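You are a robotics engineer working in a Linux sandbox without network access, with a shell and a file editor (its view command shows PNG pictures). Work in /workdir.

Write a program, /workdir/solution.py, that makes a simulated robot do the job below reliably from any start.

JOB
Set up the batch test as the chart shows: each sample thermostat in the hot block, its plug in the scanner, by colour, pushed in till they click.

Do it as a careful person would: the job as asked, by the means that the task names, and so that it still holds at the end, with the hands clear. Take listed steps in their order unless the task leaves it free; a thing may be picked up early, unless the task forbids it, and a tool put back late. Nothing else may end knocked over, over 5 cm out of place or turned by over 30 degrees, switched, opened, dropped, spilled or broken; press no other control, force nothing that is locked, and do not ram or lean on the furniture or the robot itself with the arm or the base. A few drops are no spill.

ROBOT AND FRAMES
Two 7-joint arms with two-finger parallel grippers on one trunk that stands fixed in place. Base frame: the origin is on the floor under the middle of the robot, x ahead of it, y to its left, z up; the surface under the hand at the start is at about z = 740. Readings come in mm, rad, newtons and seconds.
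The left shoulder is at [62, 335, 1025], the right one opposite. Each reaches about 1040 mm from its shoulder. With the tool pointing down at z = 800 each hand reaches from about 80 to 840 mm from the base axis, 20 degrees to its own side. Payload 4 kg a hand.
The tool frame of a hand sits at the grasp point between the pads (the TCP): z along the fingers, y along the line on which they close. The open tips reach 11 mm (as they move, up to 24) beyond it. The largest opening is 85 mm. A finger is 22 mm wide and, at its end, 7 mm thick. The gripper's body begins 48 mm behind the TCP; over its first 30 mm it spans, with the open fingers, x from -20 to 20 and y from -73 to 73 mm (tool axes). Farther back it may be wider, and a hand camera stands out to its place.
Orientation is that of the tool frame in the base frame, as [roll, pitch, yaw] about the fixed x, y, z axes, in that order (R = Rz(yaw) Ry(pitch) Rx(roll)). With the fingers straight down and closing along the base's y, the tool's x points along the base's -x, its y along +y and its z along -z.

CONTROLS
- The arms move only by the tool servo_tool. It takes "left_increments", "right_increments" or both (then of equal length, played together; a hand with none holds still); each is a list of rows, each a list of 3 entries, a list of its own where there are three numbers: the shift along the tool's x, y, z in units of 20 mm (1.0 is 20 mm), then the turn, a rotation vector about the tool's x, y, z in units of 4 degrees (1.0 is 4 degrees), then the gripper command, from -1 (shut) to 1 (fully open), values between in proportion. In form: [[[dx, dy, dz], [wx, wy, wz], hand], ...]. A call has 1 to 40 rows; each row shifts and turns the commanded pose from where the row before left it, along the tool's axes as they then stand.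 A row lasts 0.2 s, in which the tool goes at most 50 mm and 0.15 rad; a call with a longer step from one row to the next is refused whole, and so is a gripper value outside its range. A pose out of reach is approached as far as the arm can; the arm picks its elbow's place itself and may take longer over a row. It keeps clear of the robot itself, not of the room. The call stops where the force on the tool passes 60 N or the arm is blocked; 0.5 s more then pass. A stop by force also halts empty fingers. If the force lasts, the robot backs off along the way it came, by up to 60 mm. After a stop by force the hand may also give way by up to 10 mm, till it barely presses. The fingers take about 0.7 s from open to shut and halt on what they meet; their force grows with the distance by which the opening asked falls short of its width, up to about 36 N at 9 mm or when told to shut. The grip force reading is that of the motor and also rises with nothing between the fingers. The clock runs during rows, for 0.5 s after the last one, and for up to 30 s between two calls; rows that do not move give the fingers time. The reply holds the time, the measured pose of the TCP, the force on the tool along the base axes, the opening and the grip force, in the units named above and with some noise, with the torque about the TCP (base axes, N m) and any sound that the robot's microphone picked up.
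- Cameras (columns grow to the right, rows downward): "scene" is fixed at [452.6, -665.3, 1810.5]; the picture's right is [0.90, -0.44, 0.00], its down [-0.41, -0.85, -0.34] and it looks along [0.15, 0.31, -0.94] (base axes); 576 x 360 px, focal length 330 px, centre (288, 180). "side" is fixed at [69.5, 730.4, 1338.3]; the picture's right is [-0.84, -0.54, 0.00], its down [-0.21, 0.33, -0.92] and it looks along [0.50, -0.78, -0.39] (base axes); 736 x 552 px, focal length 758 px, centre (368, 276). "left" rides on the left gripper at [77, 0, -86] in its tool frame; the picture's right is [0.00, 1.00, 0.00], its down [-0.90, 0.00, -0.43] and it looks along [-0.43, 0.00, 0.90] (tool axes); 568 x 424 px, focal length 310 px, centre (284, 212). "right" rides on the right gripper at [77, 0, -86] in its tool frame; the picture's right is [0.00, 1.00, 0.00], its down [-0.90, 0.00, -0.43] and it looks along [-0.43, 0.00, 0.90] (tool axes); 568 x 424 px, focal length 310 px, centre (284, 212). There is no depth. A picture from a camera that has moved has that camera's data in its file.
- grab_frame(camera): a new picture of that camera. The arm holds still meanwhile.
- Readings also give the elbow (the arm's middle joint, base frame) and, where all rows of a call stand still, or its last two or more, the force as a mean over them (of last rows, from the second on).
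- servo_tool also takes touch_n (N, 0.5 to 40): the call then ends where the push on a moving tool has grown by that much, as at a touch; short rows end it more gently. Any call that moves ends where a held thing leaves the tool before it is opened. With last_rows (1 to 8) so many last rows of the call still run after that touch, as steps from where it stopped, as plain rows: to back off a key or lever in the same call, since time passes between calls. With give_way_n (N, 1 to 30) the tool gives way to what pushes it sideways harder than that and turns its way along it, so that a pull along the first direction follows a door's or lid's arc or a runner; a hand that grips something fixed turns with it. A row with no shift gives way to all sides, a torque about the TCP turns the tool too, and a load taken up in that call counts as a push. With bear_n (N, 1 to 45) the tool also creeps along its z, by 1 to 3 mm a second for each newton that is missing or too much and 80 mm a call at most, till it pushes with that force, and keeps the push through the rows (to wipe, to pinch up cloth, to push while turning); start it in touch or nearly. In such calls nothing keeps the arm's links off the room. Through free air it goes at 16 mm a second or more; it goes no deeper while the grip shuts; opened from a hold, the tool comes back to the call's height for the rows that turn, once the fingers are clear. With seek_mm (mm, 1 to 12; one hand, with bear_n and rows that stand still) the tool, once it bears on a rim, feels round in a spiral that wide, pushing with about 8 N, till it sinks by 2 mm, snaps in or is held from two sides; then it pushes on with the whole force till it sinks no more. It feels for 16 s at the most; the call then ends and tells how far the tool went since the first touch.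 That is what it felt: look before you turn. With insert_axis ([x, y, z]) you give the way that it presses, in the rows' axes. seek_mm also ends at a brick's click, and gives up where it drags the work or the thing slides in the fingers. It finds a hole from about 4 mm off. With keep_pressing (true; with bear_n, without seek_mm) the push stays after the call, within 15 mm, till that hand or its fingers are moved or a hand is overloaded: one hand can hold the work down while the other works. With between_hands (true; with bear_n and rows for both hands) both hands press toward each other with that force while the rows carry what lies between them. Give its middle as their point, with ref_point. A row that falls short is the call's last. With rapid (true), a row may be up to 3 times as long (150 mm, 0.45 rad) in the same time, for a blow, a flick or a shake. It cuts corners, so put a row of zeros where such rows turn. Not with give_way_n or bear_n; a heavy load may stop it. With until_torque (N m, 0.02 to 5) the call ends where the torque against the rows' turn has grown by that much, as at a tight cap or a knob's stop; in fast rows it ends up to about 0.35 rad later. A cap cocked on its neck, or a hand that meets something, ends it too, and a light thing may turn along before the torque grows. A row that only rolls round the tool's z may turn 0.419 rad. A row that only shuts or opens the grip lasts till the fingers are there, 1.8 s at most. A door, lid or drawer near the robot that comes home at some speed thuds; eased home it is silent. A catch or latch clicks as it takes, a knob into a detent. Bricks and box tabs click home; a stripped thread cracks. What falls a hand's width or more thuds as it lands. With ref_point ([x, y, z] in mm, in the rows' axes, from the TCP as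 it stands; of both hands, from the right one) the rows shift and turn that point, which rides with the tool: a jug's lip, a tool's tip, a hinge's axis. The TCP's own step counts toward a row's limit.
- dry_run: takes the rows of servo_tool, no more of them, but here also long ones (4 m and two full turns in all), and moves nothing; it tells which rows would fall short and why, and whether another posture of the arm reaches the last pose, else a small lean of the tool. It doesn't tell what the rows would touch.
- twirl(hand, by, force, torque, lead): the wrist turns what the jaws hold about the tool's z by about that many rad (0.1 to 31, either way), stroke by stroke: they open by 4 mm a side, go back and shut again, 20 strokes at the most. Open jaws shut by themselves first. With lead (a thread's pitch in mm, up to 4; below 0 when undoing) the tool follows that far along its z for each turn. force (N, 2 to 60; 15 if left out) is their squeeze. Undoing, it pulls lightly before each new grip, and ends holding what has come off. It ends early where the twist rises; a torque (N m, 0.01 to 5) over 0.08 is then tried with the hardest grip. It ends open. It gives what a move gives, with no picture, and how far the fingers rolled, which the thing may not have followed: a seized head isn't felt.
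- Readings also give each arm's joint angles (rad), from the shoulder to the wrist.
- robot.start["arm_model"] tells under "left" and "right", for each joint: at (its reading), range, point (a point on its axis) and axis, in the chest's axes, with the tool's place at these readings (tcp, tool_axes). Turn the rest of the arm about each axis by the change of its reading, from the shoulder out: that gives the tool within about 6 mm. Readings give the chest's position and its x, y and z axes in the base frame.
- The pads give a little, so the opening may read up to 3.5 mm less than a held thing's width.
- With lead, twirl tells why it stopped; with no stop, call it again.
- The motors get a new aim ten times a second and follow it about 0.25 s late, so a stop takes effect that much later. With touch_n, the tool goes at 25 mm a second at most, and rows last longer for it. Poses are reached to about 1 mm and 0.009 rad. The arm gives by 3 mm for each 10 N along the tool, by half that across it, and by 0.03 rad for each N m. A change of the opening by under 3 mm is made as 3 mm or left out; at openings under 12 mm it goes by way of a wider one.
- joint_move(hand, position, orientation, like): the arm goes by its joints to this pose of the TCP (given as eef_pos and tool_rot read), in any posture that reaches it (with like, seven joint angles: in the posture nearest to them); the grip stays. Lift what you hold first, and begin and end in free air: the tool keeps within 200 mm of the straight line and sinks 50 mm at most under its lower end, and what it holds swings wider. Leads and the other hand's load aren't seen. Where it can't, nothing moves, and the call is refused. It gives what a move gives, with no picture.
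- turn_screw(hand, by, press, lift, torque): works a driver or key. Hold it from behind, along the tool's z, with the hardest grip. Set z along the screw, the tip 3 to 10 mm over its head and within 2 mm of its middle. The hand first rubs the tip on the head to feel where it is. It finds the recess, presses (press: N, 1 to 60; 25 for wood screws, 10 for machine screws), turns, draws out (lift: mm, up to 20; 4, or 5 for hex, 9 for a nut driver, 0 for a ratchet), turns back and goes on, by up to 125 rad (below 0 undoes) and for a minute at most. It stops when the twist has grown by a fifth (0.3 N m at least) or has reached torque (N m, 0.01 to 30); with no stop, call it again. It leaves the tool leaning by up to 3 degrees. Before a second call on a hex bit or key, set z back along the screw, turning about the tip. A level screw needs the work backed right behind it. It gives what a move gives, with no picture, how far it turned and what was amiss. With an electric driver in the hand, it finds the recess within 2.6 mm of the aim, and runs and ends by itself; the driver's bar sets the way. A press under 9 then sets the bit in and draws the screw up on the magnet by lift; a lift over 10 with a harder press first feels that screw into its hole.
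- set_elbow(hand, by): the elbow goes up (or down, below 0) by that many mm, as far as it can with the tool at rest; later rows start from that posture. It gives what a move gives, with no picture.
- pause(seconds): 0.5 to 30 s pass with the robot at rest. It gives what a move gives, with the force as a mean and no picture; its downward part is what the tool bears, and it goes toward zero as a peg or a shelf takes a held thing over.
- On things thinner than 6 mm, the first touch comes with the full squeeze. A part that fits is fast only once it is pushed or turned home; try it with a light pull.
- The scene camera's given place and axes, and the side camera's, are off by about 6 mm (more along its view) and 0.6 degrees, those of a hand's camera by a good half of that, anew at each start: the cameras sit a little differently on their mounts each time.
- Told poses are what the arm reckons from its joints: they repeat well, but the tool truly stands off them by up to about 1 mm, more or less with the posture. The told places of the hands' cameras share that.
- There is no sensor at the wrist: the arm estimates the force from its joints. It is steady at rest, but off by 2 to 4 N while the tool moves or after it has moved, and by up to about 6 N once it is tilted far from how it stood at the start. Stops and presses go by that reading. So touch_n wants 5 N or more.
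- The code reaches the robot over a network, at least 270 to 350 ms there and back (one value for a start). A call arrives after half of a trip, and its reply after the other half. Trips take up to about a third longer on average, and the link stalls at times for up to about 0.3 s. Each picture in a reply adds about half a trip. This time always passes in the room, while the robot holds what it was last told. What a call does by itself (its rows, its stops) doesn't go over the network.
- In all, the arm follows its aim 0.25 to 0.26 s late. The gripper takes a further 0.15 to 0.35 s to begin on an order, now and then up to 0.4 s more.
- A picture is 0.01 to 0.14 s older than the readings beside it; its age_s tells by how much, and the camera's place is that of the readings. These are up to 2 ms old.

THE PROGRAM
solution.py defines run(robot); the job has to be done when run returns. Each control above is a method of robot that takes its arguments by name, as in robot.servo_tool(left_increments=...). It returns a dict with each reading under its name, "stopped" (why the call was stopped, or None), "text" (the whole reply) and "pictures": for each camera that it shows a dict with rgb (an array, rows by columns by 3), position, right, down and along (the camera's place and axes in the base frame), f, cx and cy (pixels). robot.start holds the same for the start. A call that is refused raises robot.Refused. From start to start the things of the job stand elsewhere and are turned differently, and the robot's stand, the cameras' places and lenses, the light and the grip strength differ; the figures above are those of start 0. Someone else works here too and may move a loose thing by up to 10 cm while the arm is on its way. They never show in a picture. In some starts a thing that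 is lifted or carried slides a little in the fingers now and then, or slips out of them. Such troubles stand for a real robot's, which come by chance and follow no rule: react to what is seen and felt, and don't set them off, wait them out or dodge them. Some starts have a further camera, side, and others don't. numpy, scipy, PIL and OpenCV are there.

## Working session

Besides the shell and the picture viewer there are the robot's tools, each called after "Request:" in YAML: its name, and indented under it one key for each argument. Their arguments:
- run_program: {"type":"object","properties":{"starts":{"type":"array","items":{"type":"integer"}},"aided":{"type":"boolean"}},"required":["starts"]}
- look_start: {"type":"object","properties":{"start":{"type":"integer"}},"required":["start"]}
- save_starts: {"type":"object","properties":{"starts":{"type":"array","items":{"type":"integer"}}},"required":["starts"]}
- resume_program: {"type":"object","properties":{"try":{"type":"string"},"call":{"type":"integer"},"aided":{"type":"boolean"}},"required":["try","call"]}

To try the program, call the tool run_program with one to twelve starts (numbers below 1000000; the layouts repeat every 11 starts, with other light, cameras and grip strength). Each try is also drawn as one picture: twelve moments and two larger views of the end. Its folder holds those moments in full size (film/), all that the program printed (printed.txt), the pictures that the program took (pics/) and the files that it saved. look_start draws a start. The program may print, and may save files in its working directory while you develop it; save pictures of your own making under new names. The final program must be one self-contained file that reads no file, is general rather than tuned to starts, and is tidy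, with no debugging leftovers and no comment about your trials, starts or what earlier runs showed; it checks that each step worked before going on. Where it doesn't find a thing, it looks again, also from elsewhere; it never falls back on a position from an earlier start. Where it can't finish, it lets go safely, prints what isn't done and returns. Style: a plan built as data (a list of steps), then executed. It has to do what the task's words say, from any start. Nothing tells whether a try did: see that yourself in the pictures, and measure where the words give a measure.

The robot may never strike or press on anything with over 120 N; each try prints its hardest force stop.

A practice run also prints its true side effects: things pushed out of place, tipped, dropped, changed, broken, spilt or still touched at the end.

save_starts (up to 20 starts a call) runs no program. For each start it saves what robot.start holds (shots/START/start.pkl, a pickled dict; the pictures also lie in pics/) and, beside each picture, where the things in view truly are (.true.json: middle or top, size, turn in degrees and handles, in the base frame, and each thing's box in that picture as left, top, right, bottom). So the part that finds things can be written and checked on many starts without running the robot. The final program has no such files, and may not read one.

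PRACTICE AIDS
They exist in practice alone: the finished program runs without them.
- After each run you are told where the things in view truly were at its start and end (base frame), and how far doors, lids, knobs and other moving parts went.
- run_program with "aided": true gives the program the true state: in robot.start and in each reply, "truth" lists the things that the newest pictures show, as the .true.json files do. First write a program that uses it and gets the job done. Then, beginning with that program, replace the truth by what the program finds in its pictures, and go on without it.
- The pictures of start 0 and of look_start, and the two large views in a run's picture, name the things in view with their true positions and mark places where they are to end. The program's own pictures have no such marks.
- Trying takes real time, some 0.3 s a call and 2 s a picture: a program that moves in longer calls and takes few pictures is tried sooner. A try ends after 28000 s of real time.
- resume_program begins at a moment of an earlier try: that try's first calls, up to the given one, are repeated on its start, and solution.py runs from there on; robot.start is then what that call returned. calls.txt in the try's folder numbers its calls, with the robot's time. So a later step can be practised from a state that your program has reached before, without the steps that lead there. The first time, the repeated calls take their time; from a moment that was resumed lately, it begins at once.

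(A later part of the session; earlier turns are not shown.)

```bash
cd /workdir && ls && wc -l src/*.py && cat build.sh && cat src/p0_head.py && cat src/p1_vision.py
```

```text
base.py
build.sh
cal0.pkl
dev_tail.py
dl.sh
geo.py
lib.py
lib_v1.py
mont.py
pics
planview.py
runs
shots
solution.py
src
src_v1
start0
t1.py
t10.py
t11.py
t12.py
t13.py
t2.py
t3.py
t4.py
t5.py
t6.py
t7.py
t8.py
t9.py
v
view.py
x_len.py
x_slide.py
  154 src/p0_head.py
  232 src/p1_vision.py
  267 src/p2_ends.py
  126 src/p3_arm.py
  427 src/p4_bench.py
  444 src/p5_job.py
 1650 total
#!/bin/sh
cd /workdir && cat src/p*.py > lib.py
if [ "$1" = final ]; then grep -v '# dev$' lib.py > solution.py; else cat lib.py dev_tail.py $1 > solution.py; fi
"""Batch test set-up: six sample thermostats into the hot block, their plugs into the scanner.

The job is a list of steps (see make_plan) that run() works through.  Lengths are in mm,
angles in rad.  A frame is a 4 x 4 matrix.  Three kinds of frame are used:
  panel  origin on the bench under the middle of a box's front, x into the box, z up
  end    origin in the middle of the front of a thermostat's or plug's body, x along its nose
  tool   the robot's own tool frame
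A point of the "plan view" is the complex number x + iy in the hot block's panel frame.
"""
import functools
import itertools
from collections import namedtuple

import cv2
import numpy as np
from scipy import ndimage, sparse
from scipy.optimize import least_squares, minimize
from scipy.sparse.csgraph import dijkstra
from scipy.spatial.transform import Rotation

# ----------------------------------------------------------------------------- the equipment

COLOURS = ("red", "orange", "yellow", "green", "blue", "white")    # channels 1 to 6 of the chart
KINDS = ("thermostat", "plug")
NAMES = tuple(itertools.product(COLOURS, KINDS))                   # the twelve ends of the six leads
HANDS = ("left", "right")

Box = namedtuple("Box", "name pitch half_width depth")
BOXES = {"thermostat": Box("hot block", 42.0, 130.0, 112.0),
         "plug": Box("scanner", 38.0, 118.0, 110.0)}
BOX_HEIGHT = 90.0
BOX_SPACING = 280.0        # the scanner stands about this far to the right of the hot block
SOCKET_HEIGHT = 45.0
LABEL_HEIGHT = 71.5
BENCH_HEIGHT = 740.0
BENCH_FRONT = -230.0       # the bench's edges in the hot block's panel frame
BENCH_RIGHT = -680.0
LINK, LINKS = 14.0, 31     # a lead, from the front of one end's body to the other's, as a chain
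BOOT = 30.0                # the cord leaves an end this far, or two links, behind the front of its body

Shape = namedtuple("Shape", "length width height nose")
SHAPES = {"thermostat": Shape(22.0, 18.0, 10.0, 12.0), "plug": Shape(24.0, 13.0, 11.0, 10.0)}

# Chromaticity of each paint after dividing the picture by the bench's colour.
TINTS = {"red": (0.32, -0.165, -0.155), "orange": (0.28, -0.07, -0.21), "yellow": (0.2, 0.025, -0.225),
         "green": (-0.075, 0.1, -0.025), "blue": (-0.14, -0.08, 0.22), "grey": (0.02, -0.04, 0.02)}


def partner(name):
    """The other end of the same lead."""
    return name[0], KINDS[1 - KINDS.index(name[1])]


# ----------------------------------------------------------------------------- geometry

def rot(axis, angle):
    """Rotation matrix about the x (0), y (1) or z (2) axis."""
    c, s = np.cos(angle), np.sin(angle)
    i, j = (axis + 1) % 3, (axis + 2) % 3
    matrix = np.eye(3)
    matrix[i, i], matrix[i, j], matrix[j, i], matrix[j, j] = c, -s, s, c
    return matrix


def frame(position=(0, 0, 0), rotation=np.eye(3)):
    matrix = np.eye(4)
    matrix[:3, :3], matrix[:3, 3] = rotation, position
    return matrix


def level_frame(x, y, z, yaw):
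    return frame((x, y, z), rot(2, yaw))


def inverse(pose):
    return frame(-pose[:3, :3].T @ pose[:3, 3], pose[:3, :3].T)


def apply(pose, points):
    return np.asarray(points, float) @ pose[:3, :3].T + pose[:3, 3]


def shifted(pose, offset):
    """The pose moved by an offset along the base axes."""
    return frame(pose[:3, 3] + offset, pose[:3, :3])


def yaw_of(pose):
    return np.arctan2(pose[1, 0], pose[0, 0])


def wrap(angle):
    return (angle + np.pi) % (2 * np.pi) - np.pi


def turn_between(a, b):
    """Rotation vector from pose a to pose b, in a's axes."""
    return Rotation.from_matrix(a[:3, :3].T @ b[:3, :3]).as_rotvec()


def blend(a, b, share):
    turn = Rotation.from_rotvec(turn_between(a, b) * share).as_matrix()
    return frame(a[:3, 3] + (b[:3, 3] - a[:3, 3]) * share, a[:3, :3] @ turn)


def corners(xs, ys, zs):
    return np.array(list(itertools.product(xs, ys, zs)), float)


def hand_down(yaw, tilt):
    """Fingers down and swung by tilt toward yaw, with the camera on that side, above them."""
    return rot(2, yaw) @ rot(1, -tilt) @ np.diag([1.0, -1.0, -1.0])


def socket_frame(panel, kind, colour):
    """Where an end's frame lies once it is home."""
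    return panel @ frame((0, (2.5 - COLOURS.index(colour)) * BOXES[kind].pitch, SOCKET_HEIGHT))


# ----------------------------------------------------------------------------- the gripper's shape

CAMERA_MOUNT = np.array([77.0, 0.0, -86.0])
CAMERA_LOOK = np.array([-0.43, 0.0, 0.903])


def tip_reach(opening):
    """How far the finger tips stand beyond the TCP."""
    return np.sqrt(57.5 ** 2 - (opening / 2 - 5.7) ** 2) - 33.0


def finger_parts(opening):
    """Both fingers as convex parts; each is two rectangles (half width, y from, y to, z)."""
    gap, tip = opening / 2, tip_reach(opening)
    knuckle = 66.0 + (opening - 30.0) * 0.06
    parts = [((11, gap, gap + 7.5, tip), (11, gap, gap + 7.5, tip - 38)),
             ((8, gap + 6, gap + 12, tip - 2), (8, gap + 6, gap + 16, tip - 36)),
             ((13.5, gap + 1, gap + 20, tip - 37), (13.5, gap + 1, gap + 33, tip - 54)),
             ((19.5, gap + 1, gap + 15, tip - 42), (19.5, 6, 22, -78)),
             ((11, gap + 18, gap + 33, tip - 54), (11, knuckle - 16, knuckle, -72))]
    return [np.vstack([corners((-x, x), (side * y0, side * y1), (z,)) for x, y0, y1, z in part])
            for part in parts for side in (1, -1)]


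@functools.lru_cache(maxsize=None)
def hand_points(opening):
    """Points along the edges of the fingers, the gripper's body, the cameras and the wrist."""
    parts = finger_parts(opening) + [corners((-38, 38), (-38, 38), (-78, -150)),
                                     corners((40, 102), (-20, 20), (-68, -125)),
                                     corners((-48, 95), (-48, 48), (-135, -200)),
                                     corners((-48, 48), (-48, 48), (-200, -340))]
    a, b = np.triu_indices(8, 1)
    return np.vstack([part[a] + (part[b] - part[a]) * share for part in parts for share in np.linspace(0, 1, 5)])


# ----------------------------------------------------------------------------- pictures

class Picture:
    """A camera picture with its place; pictures of a hand camera also keep the hand's state."""

    def __init__(self, data, tool=None, opening=None):
        self.rgb = np.asarray(data["rgb"])[..., :3].astype(np.float32)
        u, _, vt = np.linalg.svd(np.column_stack([data["right"], data["down"], data["along"]]))
        self.told = frame(data["position"], u @ vt)
        self.pose = self.told
        self.focal, self.centre = float(data["f"]), np.array([data["cx"], data["cy"]]) - 0.5
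        self.tool, self.opening = tool, opening
        self.size = np.array(self.rgb.shape[1::-1])

    def correct(self, mount_error):
        """Allow for the camera's mounting error (shift in mm, then turn in mrad)."""
        self.pose = self.told @ frame(mount_error[:3], Rotation.from_rotvec(mount_error[3:] / 1000).as_matrix())
        return self

    def project(self, points):
        local = (np.asarray(points, float) - self.pose[:3, 3]) @ self.pose[:3, :3]
        return self.centre + self.focal * local[..., :2] / np.maximum(local[..., 2:], 5.0)

    def on_level(self, pixels, z):
        """Where the rays through these pixels meet the height z."""
        flat = (np.asarray(pixels, float) - self.centre) / self.focal
        rays = flat @ self.pose[:3, :2].T + self.pose[:3, 2]
        return self.pose[:3, 3] + rays * (z - self.pose[2, 3]) / np.minimum(rays[..., 2:], -0.05)

    def inside(self, pixels, margin=0):
        return np.all((pixels >= margin) & (pixels <= self.size - 1 - margin), axis=-1)

    def silhouette(self, parts, grow=0):
        """Mask of the pixels that convex parts, given in the base frame, cover."""
        mask = np.zeros(self.rgb.shape[:2], np.uint8)
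        for part in parts:
            a, b = np.triu_indices(len(part), 1)
            points = np.vstack([part[a] + (part[b] - part[a]) * s for s in np.linspace(0, 1, 9)])
            points = points[(points - self.pose[:3, 3]) @ self.pose[:3, 2] > 10]
            if len(points) > 2:
                cv2.fillConvexPoly(mask, cv2.convexHull(self.project(points).round().astype(np.int32)), 1)
        return cv2.dilate(mask, np.ones((2 * grow + 1, 2 * grow + 1), np.uint8)) > 0

    def finger_mask(self, grow=3):
        if self.tool is None:
            return np.zeros(self.rgb.shape[:2], bool)
        return self.silhouette([apply(self.tool, part) for part in finger_parts(self.opening)], grow)


def sample(image, pixels):
    """Bilinear values of an image at an array of (column, row) places; 0 outside of it."""
    flat = pixels.reshape(-1, pixels.shape[-2], 2).astype(np.float32)
    return cv2.remap(image, flat, None, cv2.INTER_LINEAR).reshape(pixels.shape[:-1] + image.shape[2:])


def ramp(values, low, high):
    return np.clip((values - low) / (high - low), 0, 1)


def surface_maps(picture):
    """How much each pixel looks like each paint or material, from 0 to 1."""
    rgb = cv2.GaussianBlur(picture.rgb, (0, 0), 0.7) + 3.0
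    red, green, blue = rgb[::3, ::3].reshape(-1, 3).T
    greenish = (green > 1.08 * red) & (green > 1.03 * blue) & (green < 1.7 * red) & (green > 45)
    pixels = rgb[::3, ::3].reshape(-1, 3)[greenish]
    if len(pixels) < 200:
        pixels = np.array([[110.0, 137.0, 113.0]])
    bench = np.median(pixels[pixels[:, 1] >= np.percentile(pixels[:, 1], 55)], axis=0)
    ratio = rgb / bench
    tint = ratio / ratio.sum(2, keepdims=True) - 1 / 3
    brightness = ratio.mean(2)

    plain = ((np.linalg.norm(tint, axis=2) < 0.022) & (brightness > 0.55) & (brightness < 1.3)).astype(np.float32)
    small = cv2.GaussianBlur(np.dstack([plain, plain * brightness])[::4, ::4].astype(np.float32), (0, 0), 7)
    light = brightness / cv2.resize((small[..., 1] + 0.01) / (small[..., 0] + 0.01), tuple(picture.size))

    maps = {}
    for colour in COLOURS[:5]:
        paint = np.array(TINTS[colour])
        share = tint @ paint / (paint @ paint)
        stray = np.linalg.norm(tint - share[..., None] * paint, axis=2)
        maps[colour] = ramp(share, 0.25, 0.65) * ramp(stray - 0.035 * np.clip(share, 0, 1.5), 0.045, 0.015)
        maps[colour] *= ramp(light, 0.18, 0.3)
    grey = np.array(TINTS["grey"])
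    colourless = ramp(np.linalg.norm(tint - grey, axis=2), 0.1, 0.06)
    greyness = ramp(tint @ grey / (grey @ grey), 0.25, 0.65) * colourless
    maps["metal"] = np.maximum(greyness * ramp(light, 0.3, 0.45), colourless * ramp(light, 1.2, 1.4))
    maps["white"] = colourless * ramp(light + 0.35 * greyness, 1.15, 1.5)
    maps["black"] = ramp(light, 0.62, 0.38) * ramp(np.linalg.norm(tint - grey, axis=2), 0.2, 0.12)
    maps["brown"] = ramp(light, 0.95, 0.7) * ramp(tint[..., 0], 0.03, 0.07)
    maps["brass"] = ramp(tint[..., 0] - tint[..., 2], 0.08, 0.2) * ramp(tint[..., 1], -0.08, -0.04)
    maps["dark"] = ramp(light, 0.85, 0.55)
    maps["bench"] = ramp(np.linalg.norm(tint, axis=2), 0.04, 0.02)
    return {name: values.astype(np.float32) for name, values in maps.items()}


def blobs(mask, least):
    count, _, stats, centres = cv2.connectedComponentsWithStats(mask.astype(np.uint8))
    return centres[1:count][stats[1:count, cv2.CC_STAT_AREA] >= least]


# ----------------------------------------------------------------------------- finding the boxes

def both_panels(hot_block):
    return {"thermostat": hot_block, "plug": hot_block @ frame((0, -BOX_SPACING, 0))}


def station_marks():
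    """Telltale spots of the two boxes in the hot block's panel frame, by what they look like."""
    marks = {colour: [] for colour in COLOURS[:5]}
    for kind, panel in both_panels(np.eye(4)).items():
        for colour in marks:
            y = socket_frame(panel, kind, colour)[1, 3]
            marks[colour] += [(11, y + dy, BOX_HEIGHT) for dy in (-7, 0, 7)] + [(0, y + 9, LABEL_HEIGHT)]
    marks["yellow"] += [(36, y, BOX_HEIGHT) for y in (-30, 0, 30)]
    marks["metal"] = [(36, y, BOX_HEIGHT) for y in (-110, -75, 75, 110)]
    marks["dark"] = [(72, -BOX_SPACING + y, BOX_HEIGHT) for y in (-70, 70)]
    marks["bench"] = [(-70, y, 0) for y in (80, -30, -140, -250, -360)] + [(40, 215, 0), (40, -490, 0)]
    return {name: np.array(points, float) for name, points in marks.items()}


def guess_station(pictures):
    """Rough places of the hot block's panel as (score, frame), best first, from its colour labels."""
    marks, all_maps = station_marks(), [surface_maps(picture) for picture in pictures]
    guesses = []
    for picture, maps in zip(pictures, all_maps):
        spots = {i: picture.on_level(blobs(maps[COLOURS[i]] > 0.5, 4), BENCH_HEIGHT + BOX_HEIGHT)[:, :2]
                 for i in range(5)}
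        for (i, j), kind in itertools.product(itertools.combinations(range(5), 2), KINDS):
            pitch = BOXES[kind].pitch
            for a, b in itertools.product(spots[i], spots[j]):
                if j - i > 1 and abs(np.hypot(*(a - b)) / (pitch * (j - i)) - 1) < 0.12:
                    yaw = np.arctan2(*(a - b)[::-1]) - np.pi / 2
                    y = (2.5 - (i + j) / 2) * pitch - (kind == "plug") * BOX_SPACING
                    guesses.append(level_frame(*(a + b) / 2, BENCH_HEIGHT, yaw) @ frame((-11, -y, 0)))
    guesses = [guess for guess in guesses if 350 < np.hypot(*guess[:2, 3]) < 1100 and guess[:3, 0] @ guess[:3, 3] > 0]
    if not guesses:
        return []
    poses, scores = np.array(guesses), np.zeros(len(guesses))
    for picture, maps in zip(pictures, all_maps):
        for name, points in marks.items():
            world = np.einsum("gij,pj->gpi", poses[:, :3, :3], points) + poses[:, None, :3, 3]
            evidence = cv2.dilate(maps[name], np.ones((3, 3), np.uint8))
            scores += sample(evidence, picture.project(world)).sum(1) * (0.3 if name == "bench" else 1.0)
    best = []
    for k in np.argsort(-scores):
        if all(np.linalg.norm(poses[k, :3, 3] - other[:3, 3]) > 60 for _, other in best):
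            best.append((scores[k], poses[k]))
    return best[:4]


def panel_patch(picture, centre, half_width, half_height, scale):
    """The picture as seen square to a panel, round a frame that lies in it."""
    right, down = np.meshgrid(np.arange(-half_width * scale, half_width * scale + 1) / scale,
                              np.arange(-half_height * scale, half_height * scale + 1) / scale)
    points = apply(centre, np.dstack([np.zeros_like(right), -right, -down]))
    return sample(picture.rgb, picture.project(points))


def find_mark(picture, centre, mark, search):
    """The pixel at the middle of a label or an empty socket expected near a frame, or None."""
    scale = 3
    half_width, half_height = {"label": (17, 14), "top label": (17, 10), "thermostat": (12, 7), "plug": (7, 7)}[mark]
    patch = panel_patch(picture, centre, half_width + search, half_height + search, scale)
    x, y = np.abs(np.meshgrid(np.arange(-half_width * scale, half_width * scale + 1) / scale,
                              np.arange(-half_height * scale, half_height * scale + 1) / scale))
    if mark not in KINDS:
        outside = np.maximum(x - half_width, y - half_height) + 3.2
        patch = cv2.GaussianBlur(patch, (0, 0), 1)
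        edges = (cv2.Sobel(patch, -1, 1, 0) ** 2 + cv2.Sobel(patch, -1, 0, 1) ** 2).sum(2) ** 0.25
        match = cv2.matchTemplate(edges, np.exp(-outside ** 2 / 1.3).astype(np.float32), cv2.TM_CCOEFF_NORMED,
                                  mask=(outside > -2).astype(np.float32))
    else:
        outside = np.maximum(x - 8.7, y - 4.0) if mark == "thermostat" else np.hypot(x, y) - 3.3
        match = cv2.matchTemplate(patch.mean(2), ramp(outside, -0.4, 0.4).astype(np.float32), cv2.TM_CCOEFF_NORMED)
    match = np.nan_to_num(match, posinf=0, neginf=0)
    row, column = np.unravel_index(match.argmax(), match.shape)
    at_border = min(row, column) == 0 or max(row, column) == len(match) - 1
    if at_border or match[row, column] < (0.85 if mark in KINDS else 0.68):
        return None
    offsets = []
    for index, (a, b, c) in ((column, match[row, column - 1:column + 2]), (row, match[row - 1:row + 2, column])):
        offsets.append((index + 0.5 * (a - c) / min(a - 2 * b + c, -1e-9)) / scale - search)
    return picture.project(apply(centre, (0, -offsets[0], -offsets[1])))


def find_marks(picture, panel, kind, search):
    """The labels and empty sockets of one box in a picture, as (points in the panel, pixels)."""
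    points, pixels, hidden = [], [], picture.finger_mask(grow=12)
    marks = {kind: np.eye(4), "label": frame((0.4, 0, LABEL_HEIGHT - SOCKET_HEIGHT)),
             "top label": frame((11, 0, BOX_HEIGHT - SOCKET_HEIGHT), rot(1, np.pi / 2))}
    for colour, mark in itertools.product(COLOURS, marks):
        local = socket_frame(np.eye(4), kind, colour) @ marks[mark]
        centre = panel @ local
        sight, expected = centre[:3, 3] - picture.pose[:3, 3], picture.project(centre[:3, 3])
        distance = np.linalg.norm(sight)
        if distance > 450 or sight @ centre[:3, 0] < 0.4 * distance or not picture.inside(expected, 20):
            continue
        pixel = None if hidden[int(expected[1]), int(expected[0])] else find_mark(picture, centre, mark, search)
        if pixel is not None:
            points.append(local[:3, 3])
            pixels.append(pixel)
    return np.reshape(points, (-1, 3)), np.reshape(pixels, (-1, 2))


def adjust_station(views, panels, mounts, search):
    """Fit the panels' places and the cameras' mounting errors to pictures given as (hand, picture).

    Returns the new panels, the new errors, the marks found on each box and the misfit in pixels."""
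    seen = [(hand, picture, kind) + find_marks(picture.correct(mounts[hand]), panels[kind], kind, search)
            for hand, picture in views for kind in KINDS]
    seen = [entry for entry in seen if len(entry[3]) >= 3]
    counts = {kind: sum(len(entry[3]) for entry in seen if entry[2] == kind) for kind in KINDS}
    if not seen:
        return panels, mounts, counts, np.inf

    def unpack(x):
        hot_block = panels["thermostat"] @ level_frame(*x[:3], x[3] / 200)
        scanner = both_panels(hot_block)["plug"] @ level_frame(x[4], x[5], 0, x[6] / 200)
        return {"thermostat": hot_block, "plug": scanner}, {"left": x[7:13], "right": x[13:19]}

    def misfit(x):
        new_panels, new_mounts = unpack(x)
        errors = [(picture.correct(new_mounts[hand]).project(apply(new_panels[kind], points)) - pixels).ravel()
                  for hand, picture, kind, points, pixels in seen]
        height = (new_panels["plug"][2, 3] - BENCH_HEIGHT) / 0.2
        return np.concatenate([x[7:] / np.tile([4, 4, 4, 8, 8, 8], 2), x[4:7] / 20, [height]] + errors)

    fit = least_squares(misfit, np.concatenate([np.zeros(7), mounts["left"], mounts["right"]]), loss="soft_l1")
    return (*unpack(fit.x), counts, float(np.median(np.abs(misfit(fit.x)[16:]))))
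```

```bash
cd /workdir && cat src/p2_ends.py && cat src/p3_arm.py
```

```text
# ----------------------------------------------------------------------------- finding the ends of the leads

End = namedtuple("End", "name pose score")


def block_surface(xs, half_width, half_height, step, faces="tlr"):
    """Points with outward normals on faces of a block: top, left, right, back, front."""
    def spread(low, high):
        count = max(1, round((high - low) / step))
        return low + (np.arange(count) + 0.5) * (high - low) / count

    x, y, z = spread(*xs), spread(-half_width, half_width), spread(-half_height, half_height)
    layout = {"t": (corners(x, y, [half_height]), (0, 0, 1)), "l": (corners(x, [half_width], z), (0, 1, 0)),
              "r": (corners(x, [-half_width], z), (0, -1, 0)), "b": (corners([xs[0]], y, z), (-1, 0, 0)),
              "f": (corners([xs[1]], y, z), (1, 0, 0))}
    return np.vstack([np.hstack([layout[f][0], np.tile(layout[f][1], (len(layout[f][0]), 1))]) for f in faces])


def rod_surface(xs, radius, step):
    """Points with outward normals round a rod on the x axis."""
    x = np.arange(xs[0] + step / 2, xs[1], step)
    return np.array([(at, radius * np.sin(a), radius * np.cos(a), 0, np.sin(a), np.cos(a))
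                     for at in x for a in np.radians((-90, -45, 0, 45, 90))])


def surround(xs, half_width, half_height, step):
    """Points just outside the two long sides of a block; those count that face the camera."""
    x, y = np.arange(xs[0] + step / 2, xs[1], step), half_width + 2.5
    return np.array([(at, side * y, -facing * half_height, 0, facing * side, 0.15)
                     for at in x for side in (1, -1) for facing in (1, -1)])


def end_model(kind, step):
    """An end's look as a list of (surface, weight, points with normals); "paint" is its colour."""
    if kind == "plug":
        body = block_surface((-24, 0), 6.5, 5.5, step, "tlrbf")
        body = body[(body[:, 3] == 0) | (np.hypot(body[:, 1], body[:, 2]) > 4)]
        return [("paint", 0.48, body), ("black", 0.17, rod_surface((-31, -24.5), 2.4, step)),
                ("cord", 0.1, rod_surface((-42, -32), 0.8, step)), ("metal", 0.05, rod_surface((2, 9), 1.6, step)),
                ("clear", 0.2, surround((-24, 0), 6.5, 5.5, step))]
    case = block_surface((-8.3, 0), 8.8, 4.8, step)
    on_plate = (case[:, 5] > 0) & (np.abs(case[:, 1]) < 5.5) & (np.abs(case[:, 0] + 3.2) < 2.5)
    case = np.vstack([case[~on_plate], block_surface((0, 12), 8, 3.5, step, "tlrf")])
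    return [("paint", 0.34, block_surface((-16.8, -8.3), 9, 5, step)), ("metal", 0.2, case),
            ("brass", 0.08, block_surface((-4.8, -1.6), 4.5, 5, step, "t")),
            ("brown", 0.05, block_surface((-22, -20.3), 7.5, 4, step, "tb")),
            ("white", 0.08, rod_surface((-30, -23), 2.0, step)), ("cord", 0.1, rod_surface((-41, -31), 0.8, step)),
            ("clear", 0.15, surround((-20, 10), 9, 5, step))]


COARSE_MODELS = {kind: end_model(kind, 3.5) for kind in KINDS}
FINE_MODELS = {kind: end_model(kind, 1.2) for kind in KINDS}


def box_corners(panel, kind, grow=0.0):
    box = BOXES[kind]
    return apply(panel, corners((-grow, box.depth + grow), (-box.half_width - grow, box.half_width + grow),
                                (0, BOX_HEIGHT + grow)))


def end_corners(pose, kind):
    """The corners of a block round an end, from its nose to its boot."""
    shape = SHAPES[kind]
    return apply(pose, corners((-BOOT - 1, shape.nose), (-shape.width / 2, shape.width / 2),
                               (-shape.height / 2, shape.height / 2)))


CELL = 1.5
GRID = np.dstack(np.meshgrid(np.arange(BENCH_FRONT - 70, 240, CELL), np.arange(BENCH_RIGHT - 60, 500, CELL), [0.0]))
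PLAN_VIEW = GRID[..., 0] + 1j * GRID[..., 1]
BARE, UNSEEN = -1, -2      # a cell of the plan view holds one of these or the index of a cord's colour


class Scene:
    """What one picture shows; what the fingers and the given solids cover counts as unknown."""

    def __init__(self, picture, hot_block, solids=()):
        self.picture, self.hot_block = picture, hot_block
        self.maps = surface_maps(picture)
        self.hidden = picture.finger_mask() | picture.silhouette(solids, 1)
        self.cache = {}

    def shows(self, points, reach):
        """Whether all these points are in plain view, and no farther from the camera than reach."""
        pixels = self.picture.project(points)
        return (self.picture.inside(pixels, 5).all() and sample(self.hidden.astype(np.float32), pixels).max() == 0
                and np.linalg.norm(points - self.picture.pose[:3, 3], axis=1).max() < reach)

    def evidence(self, surface, colour):
        """A map from -1 (not that surface) over 0 (unknown) to 1 (that surface)."""
        key = (surface, colour if surface in ("paint", "cord", "clear") else None)
        if key not in self.cache:
            paint = self.maps[colour]
            if surface == "cord":
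                values = cv2.dilate(paint, np.ones((3, 3), np.uint8))
            elif surface == "clear":
                values = 1 - np.maximum(paint, self.maps["white"])
            else:
                values = paint if surface == "paint" else self.maps[surface]
            self.cache[key] = np.where(self.hidden, 0, 2 * values - 1).astype(np.float32)
        return self.cache[key]

    def likeness(self, model, colour, poses):
        """How well an end at each of these poses explains the picture, 1 at best."""
        total = np.zeros(len(poses))
        turns, places = poses[:, :3, :3], poses[:, None, :3, 3]
        sight = self.picture.pose[:3, 3] - poses[:, :3, 3]
        sight = np.einsum("gi,gij->gj", sight / np.linalg.norm(sight, axis=1, keepdims=True), turns)
        for surface, weight, points in model:
            facing = np.maximum(sight @ points[:, 3:].T, 0) + 1e-6
            pixels = self.picture.project(points[:, :3] @ turns.transpose(0, 2, 1) + places)
            total += weight * (sample(self.evidence(surface, colour), pixels) * facing).sum(1) / facing.sum(1)
        return total

    def slide_fit(self, name, pose, low, high):
        """How far along its own axis an end lies from a pose, between two limits, and how well it fits there."""
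        shifts = np.arange(low, high, 0.25)
        model = [part for part in FINE_MODELS[name[1]] if part[0] not in ("cord", "clear")]
        scores = self.likeness(model, name[0], np.array([pose @ frame((x, 0, 0)) for x in shifts]))
        return shifts[scores.argmax()], scores.max()

    def fit_end(self, name, spot):
        """The best pose of an end on the bench whose painted part lies about at a spot."""
        colour, kind = name
        z = self.hot_block[2, 3] + SHAPES[kind].height / 2
        reach = (-8, -4, 0, 4, 8) if colour == "white" else (-3, 0, 3)
        tries = np.array([level_frame(*spot, z, yaw) for yaw in np.radians(np.arange(0, 360, 10))])
        tries = (tries[:, None] @ np.array([frame((12 + x, y, 0)) for x in reach for y in (-2, 0, 2)])).reshape(-1, 4, 4)
        scores = self.likeness(COARSE_MODELS[kind], colour, tries)
        if scores.max() < 0.25:
            return End(name, tries[0], 0.0)
        middle = tries[scores.argmax()] @ frame((-12, 0, 0))

        def pose(x):
            return middle @ level_frame(x[0], x[1], 0, x[2] / 15) @ frame((12, 0, 0))

        fit = minimize(lambda x: -self.likeness(FINE_MODELS[kind], colour, pose(x)[None])[0], np.zeros(3),
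                       method="Nelder-Mead", options={"initial_simplex": np.vstack([np.zeros(3), 1.5 * np.eye(3)]),
                                                      "xatol": 0.1, "fatol": 0.002})
        return End(name, pose(fit.x), -fit.fun)

    def from_above(self, values, height):
        """A map of the picture laid out on the plan view; 0 where it is hidden or far off."""
        if height not in self.cache:
            points = apply(self.hot_block, GRID + (0, 0, height))
            near = np.linalg.norm(points - self.picture.pose[:3, 3], axis=2) < 1.4 * self.picture.focal
            self.cache[height] = np.where(near[..., None], self.picture.project(points), -9)
        return sample((values * ~self.hidden).astype(np.float32), self.cache[height])

    def beside(self, ends):
        """Mask of the pixels that these ends leave free."""
        return ~self.picture.silhouette([end_corners(end.pose, end.name[1]) for end in ends], 2)

    def cords(self, ends):
        """Which cells of the plan view the picture shows, and what each of them holds."""
        paints = np.array([self.from_above(self.maps[colour], 2.0) for colour in COLOURS])
        cells = np.where(paints.max(0) > 0.4, paints.argmax(0), BARE)
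        cells[self.from_above(self.beside(ends), 2.0) < 0.9] = UNSEEN
        return self.from_above(np.ones(self.hidden.shape), 2.0) > 0.9, cells

    def painted_spots(self, values):
        """Places on the bench where a colour's map covers more than a cord's width."""
        paint = cv2.GaussianBlur(self.from_above(values, 9.0), (0, 0), 3.5 / CELL)
        peaks = (paint > 0.45) & (paint >= cv2.dilate(paint, np.ones((9, 9), np.uint8)))
        labels, count = ndimage.label(peaks)
        spots = [tuple(np.round(spot).astype(int)) for spot in ndimage.center_of_mass(peaks, labels, range(1, count + 1))]
        wide = cv2.blur(paint, (45, 45))
        spots = sorted((spot for spot in spots if wide[spot] < 0.45), key=lambda spot: wide[spot] - paint[spot])
        return [apply(self.hot_block, GRID[spot])[:2] for spot in spots[:14]]

    def find_ends(self, names):
        """Those of the named ends that lie on the bench in this picture, by name."""
        ends = {}
        for _ in range(2):         # the second round parts ends of one colour that touch each other
            free = self.beside(ends.values())
            spots = {colour: self.painted_spots(self.maps[colour] * free) for colour in {name[0] for name in names}}
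            for end in sorted((self.fit_end(name, spot) for name in names for spot in spots[name[0]]), key=lambda end: -end.score):
                gaps = [np.linalg.norm(apply(other.pose, (-8, 0, 0)) - apply(end.pose, (-8, 0, 0))) for other in ends.values()]
                if end.score > 0.42 and end.name not in ends and min(gaps, default=99) > 12:
                    ends[end.name] = end
            names = [name for name in names if name not in ends and partner(name) in ends]
        return ends


# ----------------------------------------------------------------------------- the cords

def cell_at(points):
    """Flat indices of the cells that points of the plan view lie in."""
    offsets = (np.asarray(points) - PLAN_VIEW[0, 0]) / CELL
    return np.ravel_multi_index(np.rint([offsets.imag, offsets.real]).astype(int), PLAN_VIEW.shape, mode="clip")


def neighbouring_cells():
    index = np.arange(PLAN_VIEW.size, dtype=np.int32).reshape(PLAN_VIEW.shape)
    pairs = ((index[:-1], index[1:]), (index[:, :-1], index[:, 1:]),
             (index[:-1, :-1], index[1:, 1:]), (index[:-1, 1:], index[1:, :-1]))
    a, b = (np.concatenate([pair[k].ravel() for pair in pairs]) for k in (0, 1))
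    return a, b, np.abs(PLAN_VIEW.flat[a] - PLAN_VIEW.flat[b])


NEIGHBOURS = neighbouring_cells()


def follow_cord(cells, colour, start, goal):
    """The cells along a cord from a point to a goal; with no goal, to where the cord is lost to sight."""
    own = cells.ravel() == COLOURS.index(colour)
    cost = np.select([own, cells.ravel() == BARE], [0.15, 30.0], 4.0)
    a, b, length = NEIGHBOURS
    graph = sparse.csr_matrix(((cost[a] + cost[b]) * length / 2, (a, b)), shape=(cost.size, cost.size))
    totals, previous = dijkstra(graph, directed=False, indices=cell_at(start), return_predecessors=True)
    joined = np.append(np.flatnonzero(own & (totals < 700)), cell_at(start))

    def way_back(cell, steps):
        path = [cell]
        while steps[path[-1]] >= 0:
            path.append(steps[path[-1]])
        return path

    if goal is None:
        return np.array(way_back(joined[totals[joined].argmax()], previous)[::-1])
    path = way_back(cell_at(goal), previous)[::-1]
    if len(path) * CELL < LINK * LINKS / 3:          # a short cut where the cord touches itself
        bend = joined[np.abs(np.subtract.outer(PLAN_VIEW.flat[joined], PLAN_VIEW.flat[path])).min(1).argmax()]
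        onward = dijkstra(graph, directed=False, indices=cell_at(goal), return_predecessors=True)[1]
        path = way_back(bend, previous)[::-1] + way_back(bend, onward)


def evenly(points, count):
    """So many points, equally spaced along a line of points."""
    along = np.concatenate([[0], np.cumsum(np.abs(np.diff(points)))])
    return np.interp(np.linspace(0, along[-1], count), along, points)


def off_boxes(point):
    """The nearest point of the plan view that is not under the boxes."""
    left, right = BOXES["thermostat"].half_width, -BOX_SPACING - BOXES["plug"].half_width
    if point.real < 0 or not right < point.imag < left:
        return point
    return point + min(-point.real, 1j * (left - point.imag), 1j * (right - point.imag), key=abs)


def inland(point):
    """How far a point of the plan view is from the bench's edges; below 0 beyond them."""
    return np.minimum(np.real(point) - BENCH_FRONT, np.imag(point) - BENCH_RIGHT)


def drag(chain, way, anchored):
    """The shapes that a chain takes on the bench while its first point is led along a way.

    Its last point is heavy: it follows only once the chain is taut, and never if it is anchored."""
    def led(points, first):
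        shape = [complex(first)]
        for follower in points[1:]:
            pull = shape[-1] - follower
            shape.append(off_boxes(shape[-1] - pull * link / abs(pull)) if abs(pull) > link else follower)
        return shape

    link, shapes = max(LINK, np.median(np.abs(np.diff(chain)))), [[complex(point) for point in chain]]
    for point in way:
        shape, tail = shapes[-1], shapes[-1][-1]
        for _ in range(4):
            shape = led(led(shape[::-1], tail)[::-1], point)
        shapes.append(shape[:-1] + [tail] if anchored or abs(shape[-1] - tail) < 7 else shape)
    return np.array(shapes)


# ----------------------------------------------------------------------------- the arms

SHOULDERS = {"left": np.array([60.0, 330.0, 1025.0]), "right": np.array([60.0, -330.0, 1025.0])}
UPPER_ARM, FOREARM, WRIST_TO_TCP = 420.8, 314.4, 309.5
JOINT_SIGNS = {"left": np.array([-1, 1, 1, 1, 1, 1, 1]), "right": np.array([1, 1, -1, 1, -1, 1, -1])}
JOINT_LIMITS = np.array([3.05, 2.2, 3.05, 2.53, 3.05, 2.04, 3.05])
FULL_OPENING = 85.0


def postures(hand, pose):
    """The postures that reach a pose with the elbow high and room to spare, as (strain, joint angles)."""
    reach = pose[:3, 3] - WRIST_TO_TCP * pose[:3, 2] - SHOULDERS[hand]
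    distance = np.linalg.norm(reach)
    if not 280 < distance < UPPER_ARM + FOREARM - 9 or np.hypot(*reach[:2]) < 180:
        return
    toward = reach / distance
    side = np.array([-toward[1], toward[0], 0]) / np.hypot(*toward[:2])
    along = (UPPER_ARM ** 2 - FOREARM ** 2 + distance ** 2) / (2 * distance)
    for swivel in (0, 0.3, -0.3, 0.6, -0.6, 0.9, -0.9):
        outward = np.cross(toward, side) * np.cos(swivel) + side * np.sin(swivel)
        upper = along * toward + np.sqrt(UPPER_ARM ** 2 - along ** 2) * outward
        turned, angles = np.eye(3), []
        for link in (upper / UPPER_ARM, (reach - upper) / FOREARM, pose[:3, 2]):
            x, y, z = turned.T @ link
            angles += [np.arctan2(y, x), np.arctan2(np.hypot(x, y), z)]
            turned = turned @ rot(2, angles[-2]) @ rot(1, angles[-1])
        angles = np.append(angles, np.arctan2(*(turned.T @ -pose[:3, 0])[1::-1]))
        for joints in (angles, wrap(angles * [1, 1, 1, 1, 1, -1, 1] + [0, 0, 0, 0, np.pi, 0, np.pi])):
            if np.all(np.abs(joints) < JOINT_LIMITS - 0.1):
                yield 2 * swivel ** 2 + joints[4] ** 2 + 0.3 * joints[6] ** 2, JOINT_SIGNS[hand] * joints


def between(poses, step, turn):
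    """The way from the first pose through the others, in steps no longer than given."""
    way = []
    for a, b in zip(poses, poses[1:]):
        count = max(np.linalg.norm(b[:3, 3] - a[:3, 3]) / step, np.linalg.norm(turn_between(a, b)) / turn, 1)
        way += [blend(a, b, share) for share in np.linspace(0, 1, int(np.ceil(count)) + 1)[1:]]
    return way


def in_reach(hand, poses):
    """Whether the hand reaches these poses and the way between them."""
    return (all(any(postures(hand, pose)) for pose in poses)
            and all(any(postures(hand, pose)) for pose in between(poses, 120, 0.6)))


class Trouble(Exception):
    """A step did not work out; the text tells what was seen or felt."""


class Arm:
    """One arm: its latest readings, the pose it was last told, and its moves."""

    def __init__(self, robot, hand):
        self.robot, self.hand = robot, hand
        self.grip, self.clicked = 1.0, False
        self.read(robot.start)
        self.aim = self.pose

    def read(self, reply):
        hand = self.hand
        if f"{hand}_eef_pos" in reply:
            self.pose = frame(reply[f"{hand}_eef_pos"], Rotation.from_euler("xyz", reply[f"{hand}_tool_rot"]).as_matrix())
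            self.force, self.opening = np.array(reply[f"{hand}_wrist_force"]), reply[f"{hand}_opening"]
        self.clicked |= any(word in str(reply.get("heard")) for word in ("snap", "click"))
        return reply

    def rows(self, way):
        return [[(a[:3, :3].T @ (b[:3, 3] - a[:3, 3]) / 20).tolist(), (np.degrees(turn_between(a, b)) / 4).tolist(), self.grip]
                for a, b in zip([self.aim] + way, way)]

    def move(self, *poses, step=45.0, turn=0.14, loaded=False, **options):
        """Go through the poses.  Returns why the arm stopped short, or None."""
        way = between([self.aim, *poses], step, turn)
        for first in range(0, len(way), 40):
            part = way[first:first + 40]
            reply = self.read(self.robot.servo_tool(**{f"{self.hand}_increments": self.rows(part)}, **options))
            if reply["stopped"]:
                self.aim = self.pose
                return reply["stopped"]
            self.aim = part[-1]
        if not loaded:
            miss = np.linalg.norm(self.pose[:3, 3] - self.aim[:3, 3]) + 100 * np.linalg.norm(turn_between(self.pose, self.aim))
            self.aim = blend(self.aim, self.pose, 1.0 if miss > 6 else 0.3)
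            if miss > 20:
                return "the hand fell short"
        return None

    def can_follow(self, poses):
        """Ask the robot whether the hand could go through these poses."""
        reply = self.robot.dry_run(**{f"{self.hand}_increments": self.rows(between([self.aim, *poses], 400, 1.0))})
        return "every row is in reach" in reply["text"]

    def swing_to(self, pose):
        """Go to a pose by the joints, into the posture with the elbow high."""
        _, like = min(postures(self.hand, pose), key=lambda entry: entry[0], default=(0, np.zeros(7)))
        try:
            reply = self.read(self.robot.joint_move(
                hand=self.hand, position=pose[:3, 3].tolist(), like=like.tolist(),
                orientation=Rotation.from_matrix(pose[:3, :3]).as_euler("xyz").tolist()))
        except self.robot.Refused as refusal:
            raise Trouble(f"the {self.hand} arm cannot get there: {refusal}") from refusal
        self.aim = self.pose
        if reply["stopped"]:
            raise Trouble(f"the {self.hand} arm {reply['stopped']}")

    def seek(self, direction):
        """Bear along a direction, feeling round for a hole, and push on once it is found."""
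        self.read(self.robot.servo_tool(**{f"{self.hand}_increments": self.rows([self.aim] * 3)}, bear_n=25, seek_mm=5,
                                        insert_axis=(self.aim[:3, :3].T @ direction).tolist()))
        self.aim = self.pose

    def ask_opening(self, opening):
        """Set the opening for the moves to come."""
        self.grip = float(np.clip(2 * opening / FULL_OPENING - 1, -1, 1))

    def set_opening(self, opening):
        self.ask_opening(opening)
        self.move(self.aim, loaded=True)

    def picture(self):
        reply = self.read(self.robot.grab_frame(camera=self.hand))
        return Picture(reply["pictures"][self.hand], self.pose, self.opening)
```

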